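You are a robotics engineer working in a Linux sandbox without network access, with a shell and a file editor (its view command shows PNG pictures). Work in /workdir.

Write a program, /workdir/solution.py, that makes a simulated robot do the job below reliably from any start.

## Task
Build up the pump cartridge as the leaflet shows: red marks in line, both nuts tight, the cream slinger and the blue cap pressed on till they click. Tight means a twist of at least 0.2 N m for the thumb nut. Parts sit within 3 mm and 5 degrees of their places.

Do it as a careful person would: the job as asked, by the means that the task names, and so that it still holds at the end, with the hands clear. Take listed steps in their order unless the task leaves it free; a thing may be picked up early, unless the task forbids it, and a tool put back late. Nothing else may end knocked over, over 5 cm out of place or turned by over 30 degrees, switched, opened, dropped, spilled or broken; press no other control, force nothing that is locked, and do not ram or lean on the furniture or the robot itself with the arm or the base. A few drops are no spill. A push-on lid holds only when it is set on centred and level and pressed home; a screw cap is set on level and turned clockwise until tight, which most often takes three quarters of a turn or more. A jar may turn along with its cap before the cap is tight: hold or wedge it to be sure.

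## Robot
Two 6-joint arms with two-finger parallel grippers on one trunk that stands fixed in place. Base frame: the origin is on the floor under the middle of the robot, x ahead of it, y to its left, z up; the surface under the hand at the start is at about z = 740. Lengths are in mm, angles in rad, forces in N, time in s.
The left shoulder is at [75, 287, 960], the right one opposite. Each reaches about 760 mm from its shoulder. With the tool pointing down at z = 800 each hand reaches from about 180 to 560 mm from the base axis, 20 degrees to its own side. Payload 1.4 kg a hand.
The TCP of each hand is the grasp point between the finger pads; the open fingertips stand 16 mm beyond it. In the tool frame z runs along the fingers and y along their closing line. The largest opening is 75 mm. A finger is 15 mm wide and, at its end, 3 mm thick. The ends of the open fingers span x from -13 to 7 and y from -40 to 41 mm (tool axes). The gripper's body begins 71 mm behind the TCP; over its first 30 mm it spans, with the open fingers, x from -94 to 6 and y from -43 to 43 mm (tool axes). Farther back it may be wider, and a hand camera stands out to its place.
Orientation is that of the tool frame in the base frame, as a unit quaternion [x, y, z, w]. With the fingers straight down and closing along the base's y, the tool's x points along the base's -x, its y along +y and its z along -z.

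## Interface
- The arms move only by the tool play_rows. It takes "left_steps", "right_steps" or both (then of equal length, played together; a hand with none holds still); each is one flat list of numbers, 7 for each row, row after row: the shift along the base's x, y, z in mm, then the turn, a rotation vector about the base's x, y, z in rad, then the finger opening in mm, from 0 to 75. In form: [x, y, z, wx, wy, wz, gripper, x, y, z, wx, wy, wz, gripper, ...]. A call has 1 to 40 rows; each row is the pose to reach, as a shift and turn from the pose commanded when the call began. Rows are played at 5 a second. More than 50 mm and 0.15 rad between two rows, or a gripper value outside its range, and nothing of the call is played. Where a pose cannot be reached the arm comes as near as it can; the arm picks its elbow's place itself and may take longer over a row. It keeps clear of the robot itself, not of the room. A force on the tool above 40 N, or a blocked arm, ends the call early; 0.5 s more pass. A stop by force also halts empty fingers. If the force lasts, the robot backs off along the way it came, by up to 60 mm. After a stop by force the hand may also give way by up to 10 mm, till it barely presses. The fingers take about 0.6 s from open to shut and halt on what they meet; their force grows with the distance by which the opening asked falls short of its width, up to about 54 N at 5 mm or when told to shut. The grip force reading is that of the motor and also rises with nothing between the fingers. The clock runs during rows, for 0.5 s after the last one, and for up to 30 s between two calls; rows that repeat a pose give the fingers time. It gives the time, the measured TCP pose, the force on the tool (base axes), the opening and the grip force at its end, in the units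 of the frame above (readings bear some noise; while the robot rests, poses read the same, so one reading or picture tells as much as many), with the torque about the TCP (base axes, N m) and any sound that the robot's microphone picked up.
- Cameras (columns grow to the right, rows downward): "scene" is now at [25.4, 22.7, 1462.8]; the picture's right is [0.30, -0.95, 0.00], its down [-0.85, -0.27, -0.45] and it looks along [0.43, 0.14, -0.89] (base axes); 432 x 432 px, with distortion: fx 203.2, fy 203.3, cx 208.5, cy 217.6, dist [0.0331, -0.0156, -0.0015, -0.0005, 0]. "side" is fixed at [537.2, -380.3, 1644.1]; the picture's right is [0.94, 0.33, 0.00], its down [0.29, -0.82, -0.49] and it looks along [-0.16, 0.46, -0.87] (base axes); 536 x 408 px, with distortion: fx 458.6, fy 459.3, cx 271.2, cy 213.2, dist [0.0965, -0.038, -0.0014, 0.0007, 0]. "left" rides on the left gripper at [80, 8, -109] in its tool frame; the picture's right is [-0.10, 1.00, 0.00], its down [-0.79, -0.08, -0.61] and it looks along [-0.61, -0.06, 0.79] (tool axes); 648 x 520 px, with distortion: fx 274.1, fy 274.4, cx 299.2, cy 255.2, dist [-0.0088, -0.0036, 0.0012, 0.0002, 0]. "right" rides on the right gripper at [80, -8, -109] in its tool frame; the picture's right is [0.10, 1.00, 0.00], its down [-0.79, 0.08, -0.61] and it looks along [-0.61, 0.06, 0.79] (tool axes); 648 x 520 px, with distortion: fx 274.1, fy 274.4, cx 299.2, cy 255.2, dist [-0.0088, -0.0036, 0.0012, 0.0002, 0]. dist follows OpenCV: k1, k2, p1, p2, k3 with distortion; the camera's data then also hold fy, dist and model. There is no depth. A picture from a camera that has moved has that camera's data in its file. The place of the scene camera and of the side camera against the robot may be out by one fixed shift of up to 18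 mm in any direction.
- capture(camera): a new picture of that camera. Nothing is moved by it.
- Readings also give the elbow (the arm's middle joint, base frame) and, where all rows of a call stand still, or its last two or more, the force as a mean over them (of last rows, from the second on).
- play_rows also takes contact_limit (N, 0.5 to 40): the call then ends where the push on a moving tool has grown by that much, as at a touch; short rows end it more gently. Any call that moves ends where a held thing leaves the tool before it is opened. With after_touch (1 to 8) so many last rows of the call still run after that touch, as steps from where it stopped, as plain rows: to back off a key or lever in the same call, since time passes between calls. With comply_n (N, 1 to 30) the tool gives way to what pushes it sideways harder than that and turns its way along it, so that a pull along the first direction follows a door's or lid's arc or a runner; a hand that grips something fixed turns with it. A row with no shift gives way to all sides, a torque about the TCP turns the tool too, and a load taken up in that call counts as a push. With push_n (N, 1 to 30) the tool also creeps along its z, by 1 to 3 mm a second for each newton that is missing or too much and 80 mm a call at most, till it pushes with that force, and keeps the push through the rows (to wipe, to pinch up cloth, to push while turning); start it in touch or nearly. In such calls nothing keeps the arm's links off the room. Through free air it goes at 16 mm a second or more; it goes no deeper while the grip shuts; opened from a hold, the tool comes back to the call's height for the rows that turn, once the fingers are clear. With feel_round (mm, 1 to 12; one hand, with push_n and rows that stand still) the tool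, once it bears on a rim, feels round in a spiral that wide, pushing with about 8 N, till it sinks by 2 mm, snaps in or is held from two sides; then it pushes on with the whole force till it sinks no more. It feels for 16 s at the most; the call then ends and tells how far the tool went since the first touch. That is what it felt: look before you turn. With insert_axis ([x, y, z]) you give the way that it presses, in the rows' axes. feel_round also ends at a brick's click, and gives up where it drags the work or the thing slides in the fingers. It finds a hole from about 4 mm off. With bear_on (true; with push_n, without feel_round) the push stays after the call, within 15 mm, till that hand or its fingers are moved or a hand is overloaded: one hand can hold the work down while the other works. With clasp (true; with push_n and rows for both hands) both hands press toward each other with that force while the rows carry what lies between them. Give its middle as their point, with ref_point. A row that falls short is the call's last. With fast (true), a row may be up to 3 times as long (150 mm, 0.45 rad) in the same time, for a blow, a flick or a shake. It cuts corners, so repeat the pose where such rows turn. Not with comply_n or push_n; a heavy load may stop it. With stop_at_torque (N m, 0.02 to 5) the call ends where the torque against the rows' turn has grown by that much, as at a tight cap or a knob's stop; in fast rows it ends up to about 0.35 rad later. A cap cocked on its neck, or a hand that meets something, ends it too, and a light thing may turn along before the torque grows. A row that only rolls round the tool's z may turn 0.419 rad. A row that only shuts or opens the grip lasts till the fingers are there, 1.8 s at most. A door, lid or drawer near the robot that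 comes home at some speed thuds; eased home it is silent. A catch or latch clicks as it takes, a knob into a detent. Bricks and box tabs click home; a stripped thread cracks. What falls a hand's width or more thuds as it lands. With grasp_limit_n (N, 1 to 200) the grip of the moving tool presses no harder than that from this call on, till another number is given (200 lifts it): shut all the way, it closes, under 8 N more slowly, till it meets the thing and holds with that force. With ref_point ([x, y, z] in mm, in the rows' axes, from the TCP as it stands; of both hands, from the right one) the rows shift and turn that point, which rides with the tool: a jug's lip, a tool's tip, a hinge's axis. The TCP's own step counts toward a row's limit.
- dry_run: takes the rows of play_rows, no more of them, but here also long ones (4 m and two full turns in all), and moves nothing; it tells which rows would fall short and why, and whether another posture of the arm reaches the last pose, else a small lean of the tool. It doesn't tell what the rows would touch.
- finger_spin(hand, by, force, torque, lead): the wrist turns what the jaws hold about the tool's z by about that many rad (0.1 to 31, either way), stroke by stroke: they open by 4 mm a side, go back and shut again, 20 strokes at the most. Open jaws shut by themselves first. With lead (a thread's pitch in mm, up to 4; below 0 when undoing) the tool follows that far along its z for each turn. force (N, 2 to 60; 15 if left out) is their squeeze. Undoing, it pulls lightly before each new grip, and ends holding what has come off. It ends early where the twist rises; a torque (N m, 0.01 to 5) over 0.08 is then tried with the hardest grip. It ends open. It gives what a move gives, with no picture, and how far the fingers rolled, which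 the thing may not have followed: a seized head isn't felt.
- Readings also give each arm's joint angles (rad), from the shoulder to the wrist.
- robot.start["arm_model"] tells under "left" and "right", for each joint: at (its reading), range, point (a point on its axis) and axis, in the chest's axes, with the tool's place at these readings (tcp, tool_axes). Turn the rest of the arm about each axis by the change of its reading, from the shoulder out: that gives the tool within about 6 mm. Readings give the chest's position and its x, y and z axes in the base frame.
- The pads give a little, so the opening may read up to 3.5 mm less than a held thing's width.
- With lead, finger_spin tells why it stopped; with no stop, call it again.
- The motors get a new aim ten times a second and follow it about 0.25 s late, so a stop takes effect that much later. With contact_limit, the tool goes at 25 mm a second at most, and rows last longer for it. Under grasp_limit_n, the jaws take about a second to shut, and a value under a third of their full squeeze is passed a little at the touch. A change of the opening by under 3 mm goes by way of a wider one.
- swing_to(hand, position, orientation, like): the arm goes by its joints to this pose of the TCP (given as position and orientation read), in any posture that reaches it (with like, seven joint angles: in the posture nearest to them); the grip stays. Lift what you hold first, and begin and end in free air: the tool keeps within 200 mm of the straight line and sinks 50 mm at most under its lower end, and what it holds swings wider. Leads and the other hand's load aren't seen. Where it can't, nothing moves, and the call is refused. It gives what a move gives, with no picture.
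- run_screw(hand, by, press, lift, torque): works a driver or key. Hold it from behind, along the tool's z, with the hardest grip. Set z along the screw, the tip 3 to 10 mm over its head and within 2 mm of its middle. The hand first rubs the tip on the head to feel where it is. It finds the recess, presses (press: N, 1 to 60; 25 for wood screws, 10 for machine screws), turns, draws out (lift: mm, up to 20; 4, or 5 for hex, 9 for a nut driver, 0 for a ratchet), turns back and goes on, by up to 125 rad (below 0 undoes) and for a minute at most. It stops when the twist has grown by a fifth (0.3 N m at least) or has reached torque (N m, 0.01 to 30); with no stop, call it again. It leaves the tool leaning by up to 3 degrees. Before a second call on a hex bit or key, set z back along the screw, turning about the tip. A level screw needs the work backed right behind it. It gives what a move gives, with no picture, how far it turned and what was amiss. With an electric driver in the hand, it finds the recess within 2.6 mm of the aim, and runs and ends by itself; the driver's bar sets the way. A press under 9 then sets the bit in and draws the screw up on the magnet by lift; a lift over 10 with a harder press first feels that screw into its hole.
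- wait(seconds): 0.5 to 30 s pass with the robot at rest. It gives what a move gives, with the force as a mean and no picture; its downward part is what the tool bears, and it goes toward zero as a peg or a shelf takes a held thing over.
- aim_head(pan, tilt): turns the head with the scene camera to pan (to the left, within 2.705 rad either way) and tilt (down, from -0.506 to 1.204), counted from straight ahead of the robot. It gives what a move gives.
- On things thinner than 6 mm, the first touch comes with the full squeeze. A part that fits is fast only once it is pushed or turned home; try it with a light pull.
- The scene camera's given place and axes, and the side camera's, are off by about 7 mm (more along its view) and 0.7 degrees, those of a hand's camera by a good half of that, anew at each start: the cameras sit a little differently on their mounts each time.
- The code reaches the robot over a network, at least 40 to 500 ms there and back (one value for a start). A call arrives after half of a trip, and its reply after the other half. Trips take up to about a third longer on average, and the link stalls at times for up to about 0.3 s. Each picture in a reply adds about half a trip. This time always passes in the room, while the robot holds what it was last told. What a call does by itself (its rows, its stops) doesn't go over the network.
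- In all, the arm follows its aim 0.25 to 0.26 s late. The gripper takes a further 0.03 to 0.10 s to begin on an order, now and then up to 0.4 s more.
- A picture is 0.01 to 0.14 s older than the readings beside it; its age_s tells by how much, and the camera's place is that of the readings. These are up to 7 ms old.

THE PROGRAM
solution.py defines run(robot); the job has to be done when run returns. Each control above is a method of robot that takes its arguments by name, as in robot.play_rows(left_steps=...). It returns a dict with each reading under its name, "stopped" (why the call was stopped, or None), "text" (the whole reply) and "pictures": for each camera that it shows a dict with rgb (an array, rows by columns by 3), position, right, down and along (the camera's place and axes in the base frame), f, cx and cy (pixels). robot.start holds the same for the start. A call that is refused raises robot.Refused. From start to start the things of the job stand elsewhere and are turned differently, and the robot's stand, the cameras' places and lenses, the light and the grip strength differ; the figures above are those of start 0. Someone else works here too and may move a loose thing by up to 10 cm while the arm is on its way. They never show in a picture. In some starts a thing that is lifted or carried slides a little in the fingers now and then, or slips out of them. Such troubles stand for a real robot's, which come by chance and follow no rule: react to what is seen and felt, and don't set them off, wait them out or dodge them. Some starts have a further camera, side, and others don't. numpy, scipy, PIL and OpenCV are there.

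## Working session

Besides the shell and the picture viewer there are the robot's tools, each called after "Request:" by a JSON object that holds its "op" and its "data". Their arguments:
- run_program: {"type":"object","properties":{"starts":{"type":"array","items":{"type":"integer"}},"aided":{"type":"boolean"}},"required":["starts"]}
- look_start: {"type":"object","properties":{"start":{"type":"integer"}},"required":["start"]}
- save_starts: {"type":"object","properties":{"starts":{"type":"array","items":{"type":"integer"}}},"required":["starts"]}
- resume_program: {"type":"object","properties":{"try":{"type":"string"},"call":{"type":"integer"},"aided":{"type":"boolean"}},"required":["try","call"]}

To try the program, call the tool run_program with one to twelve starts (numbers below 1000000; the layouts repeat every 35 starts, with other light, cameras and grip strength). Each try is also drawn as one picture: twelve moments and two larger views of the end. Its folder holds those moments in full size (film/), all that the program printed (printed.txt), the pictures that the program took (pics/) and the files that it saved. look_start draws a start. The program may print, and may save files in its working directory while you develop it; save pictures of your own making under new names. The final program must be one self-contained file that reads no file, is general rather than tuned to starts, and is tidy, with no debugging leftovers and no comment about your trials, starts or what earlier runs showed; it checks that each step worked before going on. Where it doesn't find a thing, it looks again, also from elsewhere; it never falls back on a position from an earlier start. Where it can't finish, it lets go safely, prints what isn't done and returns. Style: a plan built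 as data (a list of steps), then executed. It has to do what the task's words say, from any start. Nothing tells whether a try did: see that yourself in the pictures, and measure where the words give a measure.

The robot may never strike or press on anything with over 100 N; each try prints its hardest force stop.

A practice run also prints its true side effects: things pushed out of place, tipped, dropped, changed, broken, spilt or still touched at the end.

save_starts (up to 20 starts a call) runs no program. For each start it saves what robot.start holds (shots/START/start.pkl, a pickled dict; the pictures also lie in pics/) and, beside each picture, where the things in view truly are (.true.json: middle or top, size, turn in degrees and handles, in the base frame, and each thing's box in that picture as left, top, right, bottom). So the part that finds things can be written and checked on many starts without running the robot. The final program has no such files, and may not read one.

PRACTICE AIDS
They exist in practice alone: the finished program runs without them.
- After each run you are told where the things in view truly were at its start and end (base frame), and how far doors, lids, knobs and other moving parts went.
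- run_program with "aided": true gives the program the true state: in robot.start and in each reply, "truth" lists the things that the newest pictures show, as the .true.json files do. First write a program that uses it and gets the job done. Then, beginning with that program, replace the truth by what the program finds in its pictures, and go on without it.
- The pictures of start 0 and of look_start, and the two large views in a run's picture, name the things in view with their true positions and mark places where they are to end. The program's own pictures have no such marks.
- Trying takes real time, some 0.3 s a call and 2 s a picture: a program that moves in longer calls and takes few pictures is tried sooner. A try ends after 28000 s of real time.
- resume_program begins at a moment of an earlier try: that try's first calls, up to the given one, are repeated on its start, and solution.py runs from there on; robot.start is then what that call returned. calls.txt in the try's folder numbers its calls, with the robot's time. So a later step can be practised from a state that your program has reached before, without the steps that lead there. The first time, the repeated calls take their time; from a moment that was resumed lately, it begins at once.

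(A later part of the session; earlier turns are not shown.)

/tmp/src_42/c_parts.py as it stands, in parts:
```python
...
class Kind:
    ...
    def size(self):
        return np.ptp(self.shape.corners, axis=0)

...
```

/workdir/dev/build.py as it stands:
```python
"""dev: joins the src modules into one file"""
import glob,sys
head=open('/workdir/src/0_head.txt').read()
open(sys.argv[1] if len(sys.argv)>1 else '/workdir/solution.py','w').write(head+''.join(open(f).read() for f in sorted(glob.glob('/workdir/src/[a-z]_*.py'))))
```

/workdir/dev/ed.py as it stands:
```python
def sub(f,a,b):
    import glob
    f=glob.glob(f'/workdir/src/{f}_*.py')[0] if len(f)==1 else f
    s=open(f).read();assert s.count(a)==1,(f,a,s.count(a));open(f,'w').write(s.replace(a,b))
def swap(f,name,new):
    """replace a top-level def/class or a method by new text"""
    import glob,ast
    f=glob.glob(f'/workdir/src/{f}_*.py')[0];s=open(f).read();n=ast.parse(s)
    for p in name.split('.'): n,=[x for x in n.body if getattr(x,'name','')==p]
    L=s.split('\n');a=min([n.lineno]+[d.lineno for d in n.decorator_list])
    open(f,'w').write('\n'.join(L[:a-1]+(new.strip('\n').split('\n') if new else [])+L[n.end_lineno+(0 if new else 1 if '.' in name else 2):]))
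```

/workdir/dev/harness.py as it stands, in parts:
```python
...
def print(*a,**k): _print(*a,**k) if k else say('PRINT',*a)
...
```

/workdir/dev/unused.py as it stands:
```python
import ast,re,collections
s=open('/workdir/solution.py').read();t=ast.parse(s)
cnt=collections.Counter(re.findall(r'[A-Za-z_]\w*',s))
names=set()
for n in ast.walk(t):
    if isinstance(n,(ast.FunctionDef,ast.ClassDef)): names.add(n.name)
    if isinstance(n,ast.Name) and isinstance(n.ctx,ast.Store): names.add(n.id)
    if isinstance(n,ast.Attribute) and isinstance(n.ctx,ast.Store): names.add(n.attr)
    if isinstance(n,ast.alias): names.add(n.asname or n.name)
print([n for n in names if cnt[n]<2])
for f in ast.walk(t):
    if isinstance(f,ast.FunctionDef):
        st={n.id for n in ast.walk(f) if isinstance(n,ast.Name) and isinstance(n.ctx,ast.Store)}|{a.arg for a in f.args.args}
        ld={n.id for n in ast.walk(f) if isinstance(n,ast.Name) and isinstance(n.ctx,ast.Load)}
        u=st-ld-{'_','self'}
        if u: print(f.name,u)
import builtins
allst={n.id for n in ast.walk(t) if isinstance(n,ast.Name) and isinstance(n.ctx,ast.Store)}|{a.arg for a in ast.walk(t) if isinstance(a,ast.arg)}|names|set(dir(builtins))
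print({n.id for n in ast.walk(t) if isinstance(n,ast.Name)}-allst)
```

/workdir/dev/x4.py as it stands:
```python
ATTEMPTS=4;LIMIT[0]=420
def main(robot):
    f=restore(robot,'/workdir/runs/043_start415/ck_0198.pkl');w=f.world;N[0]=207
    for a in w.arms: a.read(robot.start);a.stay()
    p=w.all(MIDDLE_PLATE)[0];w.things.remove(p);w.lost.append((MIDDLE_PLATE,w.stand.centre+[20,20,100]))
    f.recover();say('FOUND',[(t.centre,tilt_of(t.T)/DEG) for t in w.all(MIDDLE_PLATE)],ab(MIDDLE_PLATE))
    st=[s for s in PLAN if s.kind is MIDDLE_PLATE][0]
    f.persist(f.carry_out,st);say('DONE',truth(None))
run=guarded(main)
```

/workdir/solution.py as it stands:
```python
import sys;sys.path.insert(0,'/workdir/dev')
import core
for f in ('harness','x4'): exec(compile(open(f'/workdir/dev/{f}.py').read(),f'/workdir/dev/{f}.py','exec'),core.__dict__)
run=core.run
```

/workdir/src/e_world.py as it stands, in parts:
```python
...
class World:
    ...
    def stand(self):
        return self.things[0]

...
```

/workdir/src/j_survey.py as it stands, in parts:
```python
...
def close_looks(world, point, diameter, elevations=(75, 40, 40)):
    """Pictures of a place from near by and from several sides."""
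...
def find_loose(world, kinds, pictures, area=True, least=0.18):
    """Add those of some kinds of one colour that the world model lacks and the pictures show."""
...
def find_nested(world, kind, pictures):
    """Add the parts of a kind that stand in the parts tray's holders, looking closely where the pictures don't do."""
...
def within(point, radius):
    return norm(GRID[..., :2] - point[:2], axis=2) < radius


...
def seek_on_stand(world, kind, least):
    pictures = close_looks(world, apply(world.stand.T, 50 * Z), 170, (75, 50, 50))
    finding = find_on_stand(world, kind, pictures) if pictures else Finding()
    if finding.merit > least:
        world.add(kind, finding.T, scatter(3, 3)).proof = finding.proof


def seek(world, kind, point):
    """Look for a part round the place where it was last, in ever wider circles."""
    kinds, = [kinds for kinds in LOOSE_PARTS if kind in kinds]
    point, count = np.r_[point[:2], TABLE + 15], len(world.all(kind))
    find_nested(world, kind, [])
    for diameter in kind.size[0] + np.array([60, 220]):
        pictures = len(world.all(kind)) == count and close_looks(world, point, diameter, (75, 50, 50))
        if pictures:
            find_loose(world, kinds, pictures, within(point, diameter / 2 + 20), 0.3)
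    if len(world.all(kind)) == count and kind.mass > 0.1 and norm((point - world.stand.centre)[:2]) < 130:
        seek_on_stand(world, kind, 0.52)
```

```bash
cd /workdir; cut -c1-260 runs/044_start415/log.txt | head -90
```

```text
 207 Hand.back_off  [0.0s]
 207 Hand.back_off  [0.0s]
 208 find_nested middle plate 0 [0.0s]
 210    see l stand q=0.50 n=1021 d=248 [ 2.6  0.7 -0.5  0.1 -0.2 -0.1]
 210    see l plate tray q=0.57 n=720 d=422 [ 0.7  0.2  0.4  0.1 -0.  -0.2]
 212    see l stand q=0.54 n=1405 d=205 [ 1.3 -0.5  0.8 -0.1 -0.2 -0.2]
 212    see l plate tray q=0.81 n=823 d=364 [ 0.6  0.   0.3  0.1 -0.1 -0.1]
 214    see l stand q=0.54 n=1210 d=260 [-0.6  1.2 -0.4 -0.   0.   0.2]
 214    see l plate tray q=0.82 n=358 d=134 [ 0.3  0.5  0.2  0.  -0.   0. ]
 214 close_looks [510. 170. 755.] 164.0 [210, 212, 214] [0.9s]
 214 identify [487.5 252.5 762. ] middle plate 0.03 tilt 0 proof 0 [2.9s]
 216    see l stand q=0.54 n=950 d=210 [ 0.1  0.7 -0.6 -0.1 -0.   0.2]
 216    see l plate tray q=0.87 n=1137 d=277 [ 0.5  0.  -0.1  0.  -0.1 -0.1]
 218    see l stand q=0.54 n=787 d=306 [ 0.2 -0.1 -0.7 -0.2  0.   0. ]
 218    see l plate tray q=0.75 n=598 d=126 [ 0.3  0.4  0.9  0.2  0.  -0. ]
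 220    see l stand q=0.64 n=806 d=236 [ 0.9  0.7  0.1  0.1  0.1 -0.1]
 220    see l plate tray q=0.86 n=779 d=198 [-0.2  0.  -0.2 -0.   0.   0. ]
 220 close_looks [488. 252. 762.] 104.0 [216, 218, 220] [0.7s]
 220 identify [545.  232.5 762. ] middle plate 0.05 tilt 0 proof 0 [2.7s]
 222    see l stand q=0.51 n=888 d=166 [ 2.3  1.8  0.8  0.4 -0.3 -0.2]
 222    see l plate tray q=0.57 n=890 d=342 [-0.1  0.   0.6  0.1  0.   0. ]
 224    see l stand q=0.49 n=1277 d=239 [-0.2 -0.3  0.  -0.1 -0.   0. ]
 224    see l plate tray q=0.89 n=435 d=142 [ 0.2  0.4  0.2  0.  -0.  -0. ]
 226    see l stand q=0.66 n=767 d=283 [-1.3  1.6 -0.1  0.3  0.3  0. ]
 226    see l plate tray q=0.81 n=683 d=204 [-0.5 -0.6 -0.1 -0.   0.1  0.1]
 226 close_looks [545. 232. 762.] 104.0 [222, 224, 226] [0.9s]
 226 identify [497.5 242.5 775. ] middle plate 0.09 tilt 1 proof 0 [3.3s]
 226 identify [507.5 217.5 775. ] middle plate 0.03 tilt 1 proof 0 [3.8s]
 228    see l stand q=0.57 n=999 d=246 [-0.5 -1.5 -1.9 -0.3  0.2 -0.1]
 228    see l plate tray q=0.85 n=754 d=306 [-0.2  0.7  1.8  0.2 -0.   0. ]
 230    see l stand q=0.61 n=862 d=211 [ 0.1  1.   0.5  0.1 -0.   0.1]
 230    see l plate tray q=0.88 n=868 d=228 [ 0.  -0.1 -0.3 -0.   0.   0. ]
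 232    see l stand q=0.53 n=1077 d=275 [-0.6  0.7 -0.6 -0.1  0.1  0.2]
 232    see l plate tray q=0.87 n=282 d=110 [ 0.3  0.5  0.1  0.  -0.1 -0. ]
 232 close_looks [508. 218. 775.] 104.0 [228, 230, 232] [0.8s]
 232 identify [557.5 175.  775. ] middle plate -0.03 tilt 0 proof 0 [3.7s]
 234    see l stand q=0.54 n=1384 d=255 [-0.7 -0.5 -0.7 -0.1  0.2  0.1]
 234    see l plate tray q=0.96 n=301 d=325 [ 0.1 -0.  -0.  -0.   0.  -0. ]
 236    see l stand q=0.52 n=989 d=210 [ 0.4 -0.7  0.7 -0.1 -0.1 -0. ]
 236    see l plate tray q=0.87 n=440 d=348 [ 0.4  0.  -0.1 -0.   0.  -0.1]
 238    see l stand q=0.57 n=1178 d=190 [-0.4  0.9  0.1  0.1 -0.1  0.2]
 238    see l plate tray q=0.64 n=652 d=420 [ 0.4  0.2  0.5  0.1 -0.  -0.1]
 238 close_looks [558. 175. 775.] 104.0 [234, 236, 238] [0.8s]
 238 identify [562.5 170.  775. ] middle plate 0.06 tilt 0 proof 0 [3.0s]
 240    see l stand q=0.63 n=872 d=346 [-0.3 -0.4  0.2 -0.1 -0.1  0.2]
 240    see l plate tray q=0.90 n=529 d=292 [ 0.3  0.1  0.1  0.  -0.  -0.1]
 242    see l stand q=0.63 n=816 d=348 [ 0.6  0.9  0.4  0.1 -0.1 -0. ]
 242    see l plate tray q=0.80 n=807 d=535 [ 0.5 -0.1  0.5  0.1 -0.  -0.1]
 244    see l stand q=0.62 n=792 d=347 [-2.8  0.4  2.1  0.   0.4  0.1]
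 244    see l plate tray q=0.77 n=789 d=504 [-0.1 -0.2 -0.7 -0.1  0.   0. ]
 244 close_looks [510. 170. 755.] 324.0 [240, 242, 244] [0.8s]
 244 identify [562.5 227.5 775. ] middle plate 0.17 tilt 0 proof 0 [3.0s]
 246    see l stand q=0.56 n=916 d=247 [-0.8  0.1 -0.1  0.   0.1  0.1]
 246    see l plate tray q=0.82 n=485 d=304 [ 0.4  0.2  0.3  0.  -0.  -0. ]
 248    see l stand q=0.51 n=924 d=272 [-0.1  0.3 -0.5 -0.1  0.   0.1]
 248    see l plate tray q=0.79 n=510 d=94 [ 0.2  0.2  0.3  0.1 -0.1 -0. ]
 250    see l stand q=0.46 n=699 d=156 [ 1.7  0.3  0.7  0.1 -0.2 -0.3]
 250    see l plate tray q=0.56 n=840 d=376 [-0.  -0.1  0.2  0.1 -0.   0. ]
 250 close_looks [562. 228. 775.] 104.0 [246, 248, 250] [1.0s]
 250 identify [560.  187.5 775. ] middle plate 0.17 tilt 1 proof 0 [2.3s]
 252    see l stand q=0.67 n=1508 d=240 [-0.4  3.1  0.3  0.3  0.   0.3]
 252    see l plate tray q=0.77 n=819 d=330 [-0.3 -0.2 -0.2 -0.   0.1  0. ]
 254    see l stand q=0.36 n=1009 d=182 [ 0.  0.  0. -0.  0.  0.]
 254    see l plate tray q=0.59 n=825 d=405 [ 0.9 -1.   0.3 -0.  -0.1 -0.2]
 256    see l stand q=0.56 n=664 d=211 [-0.4  1.   0.3  0.1 -0.   0.3]
 256    see l plate tray q=0.84 n=853 d=241 [ 0.3  0.2  0.3  0.1  0.  -0.1]
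 256 close_looks [560. 188. 775.] 104.0 [252, 254, 256] [1.1s]
 256 identify [582.5 262.5 762. ] middle plate 0.07 tilt 0 proof 0 [1.5s]
 258    see l stand q=0.77 n=636 d=202 [ 0.3  0.6  0.4  0.1 -0.  -0.1]
 258    see l plate tray q=0.84 n=771 d=271 [-0.3 -0.2 -0.1  0.   0.1  0.1]
 260    see l stand q=0.54 n=649 d=331 [-0.7  0.7 -0.7  0.2  0.1 -0.1]
 260    see l plate tray q=0.94 n=250 d=179 [-0.2 -0.   0.1  0.   0.   0. ]
 262    see l stand q=0.47 n=1016 d=161 [ 0.   0.2 -0.5  0.  -0.  -0.1]
 262    see l plate tray q=0.58 n=830 d=379 [ 0.6 -0.3  0.5  0.  -0.1 -0.1]
 262 close_looks [582. 262. 762.] 104.0 [258, 260, 262] [0.8s]
 262 identify [617.5 242.5 775. ] middle plate -0.17 tilt 22 proof 0 [1.1s]
 262 identify [542.5 262.5 775. ] middle plate -0.02 tilt 0 proof 0 [1.8s]
 264    see l stand q=0.66 n=957 d=252 [ 0.2  1.1  1.4  0.1 -0.1  0.1]
 264    see l plate tray q=0.88 n=663 d=292 [-0.1 -0.2 -0.4 -0.   0.   0. ]
 266    see l stand q=0.20 n=372 d=160 [ 0.  0.  0.  0. -0.  0.]
 266    see l plate tray q=0.45 n=1014 d=359 [-0.  0. -0.  0. -0.  0.]
Traceback (most recent call last):
  File "/workdir/dev/harness.py", line 96, in run
    try: main(Spy(robot))
         ~~~~^^^^^^^^^^^^
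  File "/workdir/dev/x4.py", line 6, in main
    f.recover();say('FOUND',[(t.centre,tilt_of(t.T)/DEG) for t in w.all(MIDDLE_PLATE)],ab(MIDDLE_PLATE))
    ~~~~~~~~~^^
  File "/workdir/src/m_job.py", line 518, in recover
    self.seek_lost()
```

```bash
cd /workdir/dev; cat > e93.py <<'EOF'
from ed import *
swap('j','seek','''
def seek(world, kind, point):
    """Look for a part round the place where it was last, in ever wider circles."""
    kinds, = [kinds for kinds in LOOSE_PARTS if kind in kinds]
    point, count = np.r_[point[:2], TABLE + 15], len(world.all(kind))
    find_nested(world, kind, [])
    if kind.mass > 0.1 and norm((point - world.stand.centre)[:2]) < 130:
        seek_on_stand(world, kind, 0.48)
    for diameter in kind.size[0] + np.array([60, 220]):
        pictures = len(world.all(kind)) == count and close_looks(world, point, diameter, (75, 50, 50))
        if pictures:
            find_loose(world, kinds, pictures, within(point, diameter / 2 + 20), 0.3)
''')
EOF
python e93.py; sed -i 's/LIMIT\[0\]=420/LIMIT[0]=330/' x4.py
```

```text
(no output)
```

Request:
{"op": "resume_program", "data": {"try": "043_start415", "call": 207, "aided": true}}

```text
start 415: the program ran to its end; ended at 618 s after 14 calls; force stops 0; side effects: vp mid is still touched; picture: runs/045_start415/film.png
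truly, at the start (base frame, mm): cartridge stand middle [491.0, 149.0, 794.0], turned -93.0 degrees; thick stator ring middle [335.0, 151.0, 751.0], turned 112.0 degrees; middle plate middle [434.0, 375.0, 760.0], turned -87.0 degrees; thin stator ring middle [279.0, 469.0, 761.0], turned -31.0 degrees; end cover middle [344.0, 300.0, 761.0], turned 107.0 degrees; tall rotor middle [524.0, 573.0, 766.0], turned -82.0 degrees; short rotor middle [615.0, 421.0, 762.0], turned -177.0 degrees; long vane middle [331.0, -90.0, 760.0], turned -90.0 degrees; short vane middle [669.0, -343.0, 748.0], turned -106.0 degrees; dowel pin middle [396.0, -90.0, 759.0], turned -90.0 degrees; clamp washer middle [396.0, -200.0, 764.0], turned -90.0 degrees; long vane middle [331.0, -145.0, 760.0], turned -90.0 degrees; short vane middle [267.0, -49.0, 748.0], turned 175.0 degrees; dowel pin middle [396.0, -145.0, 759.0], turned -90.0 degrees; clamp washer middle [396.0, -255.0, 764.0], turned -90.0 degrees; bearing bush middle [566.0, -13.0, 748.0], turned -88.0 degrees
truly, at the end (base frame, mm): cartridge stand middle [491.0, 149.0, 794.0], turned -93.0 degrees; thick stator ring middle [490.0, 149.0, 785.0], turned -93.0 degrees; middle plate middle [545.0, 46.0, 919.0], turned 77.0 degrees; thin stator ring middle [279.0, 469.0, 761.0], turned -31.0 degrees; end cover middle [344.0, 300.0, 761.0], turned 107.0 degrees; tall rotor middle [491.0, 149.0, 789.0], turned -93.0 degrees; short rotor middle [615.0, 421.0, 762.0], turned -177.0 degrees; clamp washer middle [396.0, -200.0, 764.0], turned -90.0 degrees; short vane middle [267.0, -49.0, 748.0], turned 175.0 degrees; clamp washer middle [396.0, -255.0, 764.0], turned -90.0 degrees; bearing bush middle [566.0, -13.0, 748.0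], turned -88.0 degrees; exhaust valve middle [430.0, 37.0, 750.0], turned 99.0 degrees; thumb nut middle [449.0, -32.0, 749.0], turned -143.0 degrees; thumb nut middle [599.0, -270.0, 749.0], turned 164.0 degrees; gas ballast cap middle [260.0, -314.0, 752.0], turned -25.0 degrees; oil slinger middle [583.0, 32.0, 746.0], turned -40.0 degrees
             ~~~~~^^^^^^^^^^^^^^^^^^^
  File "/workdir/src/h_hands.py", line 80, in play
    raise Stopped(reply["stopped"] or f"the {self.name} arm fell short")
core.Stopped: the left arm fell short
```

```bash
cd /workdir; grep -v "   see " runs/045_start415/log.txt | cut -c1-260 | head -70
```

```text
 207 Hand.back_off  [0.0s]
 207 Hand.back_off  [0.0s]
 208 find_nested middle plate 0 [0.0s]
 214 close_looks [490. 150. 790.] 170 [210, 212, 214] [0.9s]
 220 close_looks [510. 170. 755.] 164.0 [216, 218, 220] [0.9s]
 220 identify [570.  117.5 775. ] middle plate 0.05 tilt 1 proof 0 [2.4s]
 221 !! play_rows None ["left hand out of reach, approached as far as the arm can: row 18 (row 18: the arm can't take that pose from this posture; short by 9.0 mm and 0.052 rad)"]
 221 close_looks TROUBLE the left arm fell short
 221 seek TROUBLE the left arm fell short
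Traceback (most recent call last):
  File "/workdir/dev/harness.py", line 96, in run
    try: main(Spy(robot))
         ~~~~^^^^^^^^^^^^
  File "/workdir/dev/x4.py", line 6, in main
    f.recover();say('FOUND',[(t.centre,tilt_of(t.T)/DEG) for t in w.all(MIDDLE_PLATE)],ab(MIDDLE_PLATE))
    ~~~~~~~~~^^
  File "/workdir/src/m_job.py", line 518, in recover
    self.seek_lost()
    ~~~~~~~~~~~~~~^^
  File "/workdir/src/m_job.py", line 500, in seek_lost
    seek(world, kind, point)
    ~~~~^^^^^^^^^^^^^^^^^^^^
  File "/workdir/dev/harness.py", line 55, in f
    try: r=g(*a,**k)
           ~^^^^^^^^
  File "/workdir/src/j_survey.py", line 279, in seek
    find_loose(world, kinds, pictures, within(point, diameter / 2 + 20), 0.3)
    ~~~~~~~~~~^^^^^^^^^^^^^^^^^^^^^^^^^^^^^^^^^^^^^^^^^^^^^^^^^^^^^^^^^^^^^^^
  File "/workdir/src/j_survey.py", line 167, in find_loose
    close = close_looks(world, point, kinds[0].size[0])
  File "/workdir/dev/harness.py", line 55, in f
    try: r=g(*a,**k)
           ~^^^^^^^^
  File "/workdir/src/j_survey.py", line 119, in close_looks
    picture = arm.look_at(ring(point, diameter + 15), elevation, floor=TABLE + 75,
  File "/workdir/src/h_hands.py", line 202, in look_at
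    self.play([*self.paced(path, 46), q, q])
    ~~~~~~~~~^^^^^^^^^^^^^^^^^^^^^^^^^^^^^^^
  File "/workdir/dev/harness.py", line 41, in play
    try: return _play(s,postures,*a,**k)
                ~~~~~^^^^^^^^^^^^^^^^^^^
  File "/workdir/src/h_hands.py", line 80, in play
    raise Stopped(reply["stopped"] or f"the {self.name} arm fell short")
core.Stopped: the left arm fell short
 221 end real 67s cpu 28s
```

```bash
cd /workdir; cut -c1-200 runs/045_start415/log.txt | head -24; ls runs/045_start415/d; python - <<'EOF'
import cv2,glob,numpy as np
fs=sorted(glob.glob('/workdir/runs/045_start415/d/*.jpg'))[:6]
im=[cv2.resize(cv2.imread(f)[::-1,::-1],None,fx=.75,fy=.75) for f in fs]
cv2.imwrite('/workdir/v/a.png',np.vstack([np.hstack(im[:3]),np.hstack(im[3:6])]))
EOF
```

```text
 207 Hand.back_off  [0.0s]
 207 Hand.back_off  [0.0s]
 208 find_nested middle plate 0 [0.0s]
 210    see l stand q=0.47 n=989 d=298 [ 2.8  0.5 -0.6  0.  -0.1  0. ]
 210    see l plate tray q=0.86 n=764 d=433 [ 1.2  0.1  0.2  0.  -0.  -0.3]
 212    see l stand q=0.58 n=1180 d=276 [-0.8  1.2  0.4  0.1  0.1  0.1]
 212    see l plate tray q=0.93 n=159 d=285 [-0.1  0.1  0.  -0.   0.   0. ]
 214    see l stand q=0.58 n=1220 d=265 [-0.3  1.2  1.1  0.1  0.   0.1]
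 214    see l plate tray q=0.84 n=154 d=181 [ 0.   0.2  0.1  0.  -0.   0. ]
 214 close_looks [490. 150. 790.] 170 [210, 212, 214] [0.9s]
 216    see l stand q=0.46 n=768 d=242 [-0.  -0.7 -0.3 -0.1  0.1 -0.2]
 216    see l plate tray q=0.77 n=535 d=328 [-0.4 -0.1 -0.1 -0.  -0.   0.1]
 218    see l stand q=0.53 n=1194 d=262 [ 1.7  1.8  0.8  0.2 -0.2 -0.1]
 218    see l plate tray q=0.56 n=733 d=453 [ 1.   0.2 -0.   0.1 -0.  -0.1]
 220    see l stand q=0.54 n=1026 d=267 [ 0.8  1.  -0.4  0.1 -0.2 -0.1]
 220    see l plate tray q=0.53 n=765 d=83 [ 0.1  0.3  0.6  0.2 -0.   0. ]
 220 close_looks [510. 170. 755.] 164.0 [216, 218, 220] [0.9s]
 220 identify [570.  117.5 775. ] middle plate 0.05 tilt 1 proof 0 [2.4s]
 221 !! play_rows None ["left hand out of reach, approached as far as the arm can: row 18 (row 18: the arm can't take that pose from this posture; short by 9.0 mm and 0.052 rad)"]
 221 close_looks TROUBLE the left arm fell short
 221 seek TROUBLE the left arm fell short
Traceback (most recent call last):
  File "/workdir/dev/harness.py", line 96, in run
    try: main(Spy(robot))
0210.jpg
0210.pkl
0212.jpg
0212.pkl
0214.jpg
0214.pkl
0216.jpg
0216.pkl
0218.jpg
0218.pkl
0220.jpg
0220.pkl
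```

View /workdir/v/a.png

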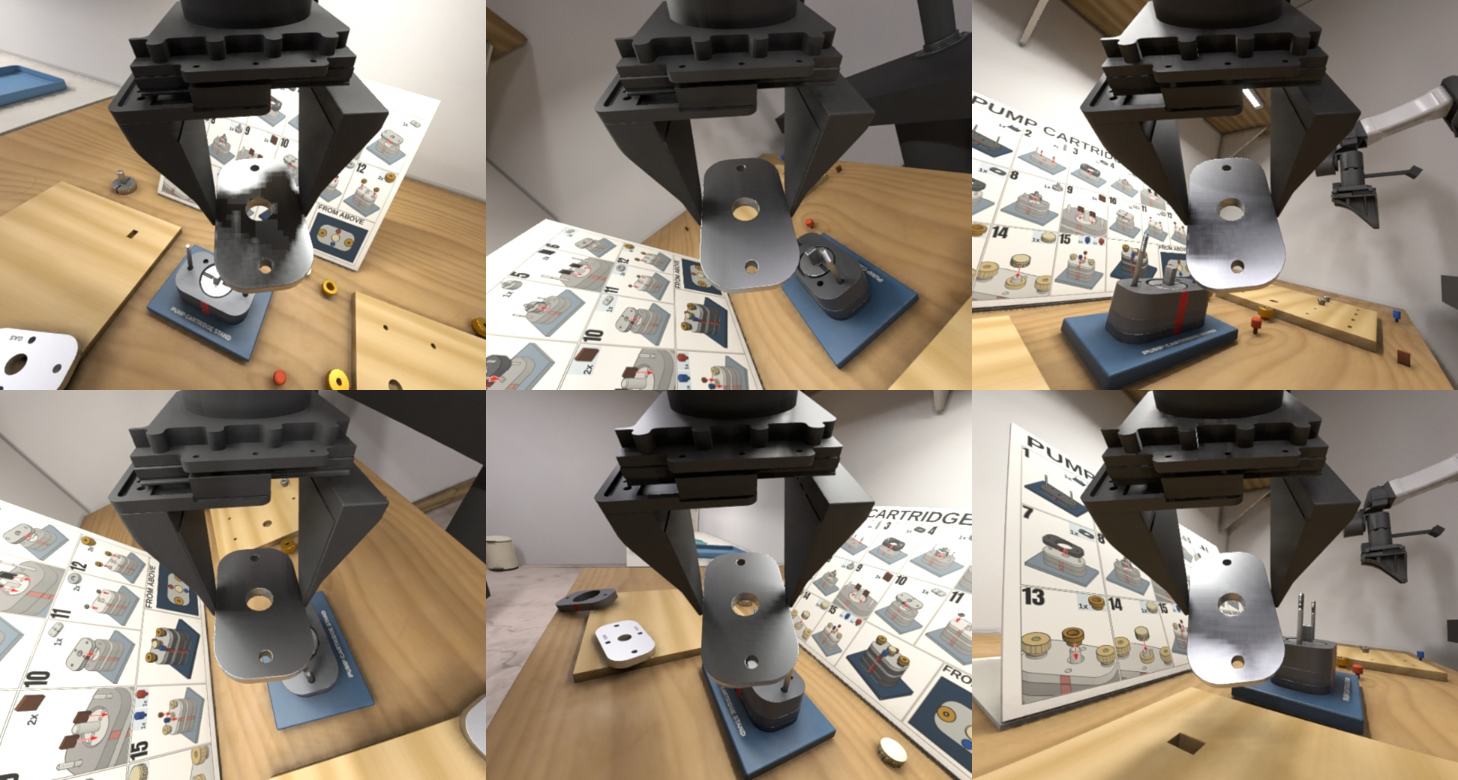

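Request:
{"op": "resume_program", "data": {"try": "043_start415", "call": 208, "aided": true}}

```text
start 415: the program ran to its end; ended at 617 s after 14 calls; force stops 0; side effects: vp mid is still touched; picture: runs/046_start415/film.png
truly, at the start (base frame, mm): cartridge stand middle [491.0, 149.0, 794.0], turned -93.0 degrees; thick stator ring middle [335.0, 151.0, 751.0], turned 112.0 degrees; middle plate middle [434.0, 375.0, 760.0], turned -87.0 degrees; thin stator ring middle [279.0, 469.0, 761.0], turned -31.0 degrees; end cover middle [344.0, 300.0, 761.0], turned 107.0 degrees; tall rotor middle [524.0, 573.0, 766.0], turned -82.0 degrees; short rotor middle [615.0, 421.0, 762.0], turned -177.0 degrees; long vane middle [331.0, -90.0, 760.0], turned -90.0 degrees; short vane middle [669.0, -343.0, 748.0], turned -106.0 degrees; dowel pin middle [396.0, -90.0, 759.0], turned -90.0 degrees; clamp washer middle [396.0, -200.0, 764.0], turned -90.0 degrees; long vane middle [331.0, -145.0, 760.0], turned -90.0 degrees; short vane middle [267.0, -49.0, 748.0], turned 175.0 degrees; dowel pin middle [396.0, -145.0, 759.0], turned -90.0 degrees; clamp washer middle [396.0, -255.0, 764.0], turned -90.0 degrees; bearing bush middle [566.0, -13.0, 748.0], turned -88.0 degrees
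truly, at the end (base frame, mm): cartridge stand middle [491.0, 149.0, 794.0], turned -93.0 degrees; thick stator ring middle [490.0, 149.0, 785.0], turned -93.0 degrees; middle plate middle [573.0, 132.0, 1005.0], turned 100.0 degrees; thin stator ring middle [279.0, 469.0, 761.0], turned -31.0 degrees; end cover middle [344.0, 300.0, 761.0], turned 107.0 degrees; tall rotor middle [491.0, 149.0, 789.0], turned -93.0 degrees; short rotor middle [615.0, 421.0, 762.0], turned -177.0 degrees; clamp washer middle [396.0, -200.0, 764.0], turned -90.0 degrees; short vane middle [267.0, -49.0, 748.0], turned 175.0 degrees; clamp washer middle [396.0, -255.0, 764.0], turned -90.0 degrees; bearing bush middle [566.0, -13.0, 748.0], turned -88.0 degrees; exhaust valve middle [430.0, 37.0, 750.0], turned 99.0 degrees; thumb nut middle [449.0, -32.0, 749.0], turned -143.0 degrees; thumb nut middle [599.0, -270.0, 749.0], turned 164.0 degrees; gas ballast cap middle [260.0, -314.0, 752.0], turned -25.0 degrees; oil slinger middle [583.0, 32.0, 746.0], turned -40.0 degrees
             ~~~~~^^^^^^^^^^^^^^^^^^^
  File "/workdir/src/h_hands.py", line 80, in play
    raise Stopped(reply["stopped"] or f"the {self.name} arm fell short")
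core.Stopped: the left arm fell short
```

```bash
cd /workdir; grep -v "   see " runs/046_start415/log.txt | cut -c1-260 | head -70
```

```text
 207 Hand.back_off  [0.0s]
 207 Hand.back_off  [0.0s]
 208 find_nested middle plate 0 [0.0s]
 214 close_looks [490. 150. 790.] 170 [210, 212, 214] [0.8s]
 220 close_looks [510. 170. 755.] 164.0 [216, 218, 220] [0.9s]
 220 identify [572.5 117.5 775. ] middle plate 0.04 tilt 1 proof 0 [2.4s]
 221 !! play_rows None ["left hand out of reach, approached as far as the arm can: row 14 (row 14: the arm can't take that pose from this posture; short by 12.0 mm and 0.07 rad)"]
 221 close_looks TROUBLE the left arm fell short
 221 seek TROUBLE the left arm fell short
Traceback (most recent call last):
  File "/workdir/dev/harness.py", line 96, in run
    try: main(Spy(robot))
         ~~~~^^^^^^^^^^^^
  File "/workdir/dev/x4.py", line 6, in main
    f.recover();say('FOUND',[(t.centre,tilt_of(t.T)/DEG) for t in w.all(MIDDLE_PLATE)],ab(MIDDLE_PLATE))
    ~~~~~~~~~^^
  File "/workdir/src/m_job.py", line 518, in recover
    self.seek_lost()
    ~~~~~~~~~~~~~~^^
  File "/workdir/src/m_job.py", line 500, in seek_lost
    seek(world, kind, point)
    ~~~~^^^^^^^^^^^^^^^^^^^^
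  File "/workdir/dev/harness.py", line 55, in f
    try: r=g(*a,**k)
           ~^^^^^^^^
  File "/workdir/src/j_survey.py", line 279, in seek
    find_loose(world, kinds, pictures, within(point, diameter / 2 + 20), 0.3)
    ~~~~~~~~~~^^^^^^^^^^^^^^^^^^^^^^^^^^^^^^^^^^^^^^^^^^^^^^^^^^^^^^^^^^^^^^^
  File "/workdir/src/j_survey.py", line 167, in find_loose
    close = close_looks(world, point, kinds[0].size[0])
  File "/workdir/dev/harness.py", line 55, in f
    try: r=g(*a,**k)
           ~^^^^^^^^
  File "/workdir/src/j_survey.py", line 119, in close_looks
    picture = arm.look_at(ring(point, diameter + 15), elevation, floor=TABLE + 75,
  File "/workdir/src/h_hands.py", line 202, in look_at
    self.play([*self.paced(path, 46), q, q])
    ~~~~~~~~~^^^^^^^^^^^^^^^^^^^^^^^^^^^^^^^
  File "/workdir/dev/harness.py", line 41, in play
    try: return _play(s,postures,*a,**k)
                ~~~~~^^^^^^^^^^^^^^^^^^^
  File "/workdir/src/h_hands.py", line 80, in play
    raise Stopped(reply["stopped"] or f"the {self.name} arm fell short")
core.Stopped: the left arm fell short
 221 end real 62s cpu 26s
```

```bash
cd /workdir; python dev/build.py; awk 'length>120' solution.py; python dev/unused.py; python -c "import solution; print(len(solution.PLAN))"; cp solution.py /tmp/solution_47.py; rm -rf /tmp/src_47; cp -r src /tmp/src_47; wc -l solution.py
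```

```text
['__getitem__', '__len__', '__lt__']
{'trouble', 'stop'}
20
3062 solution.py
```

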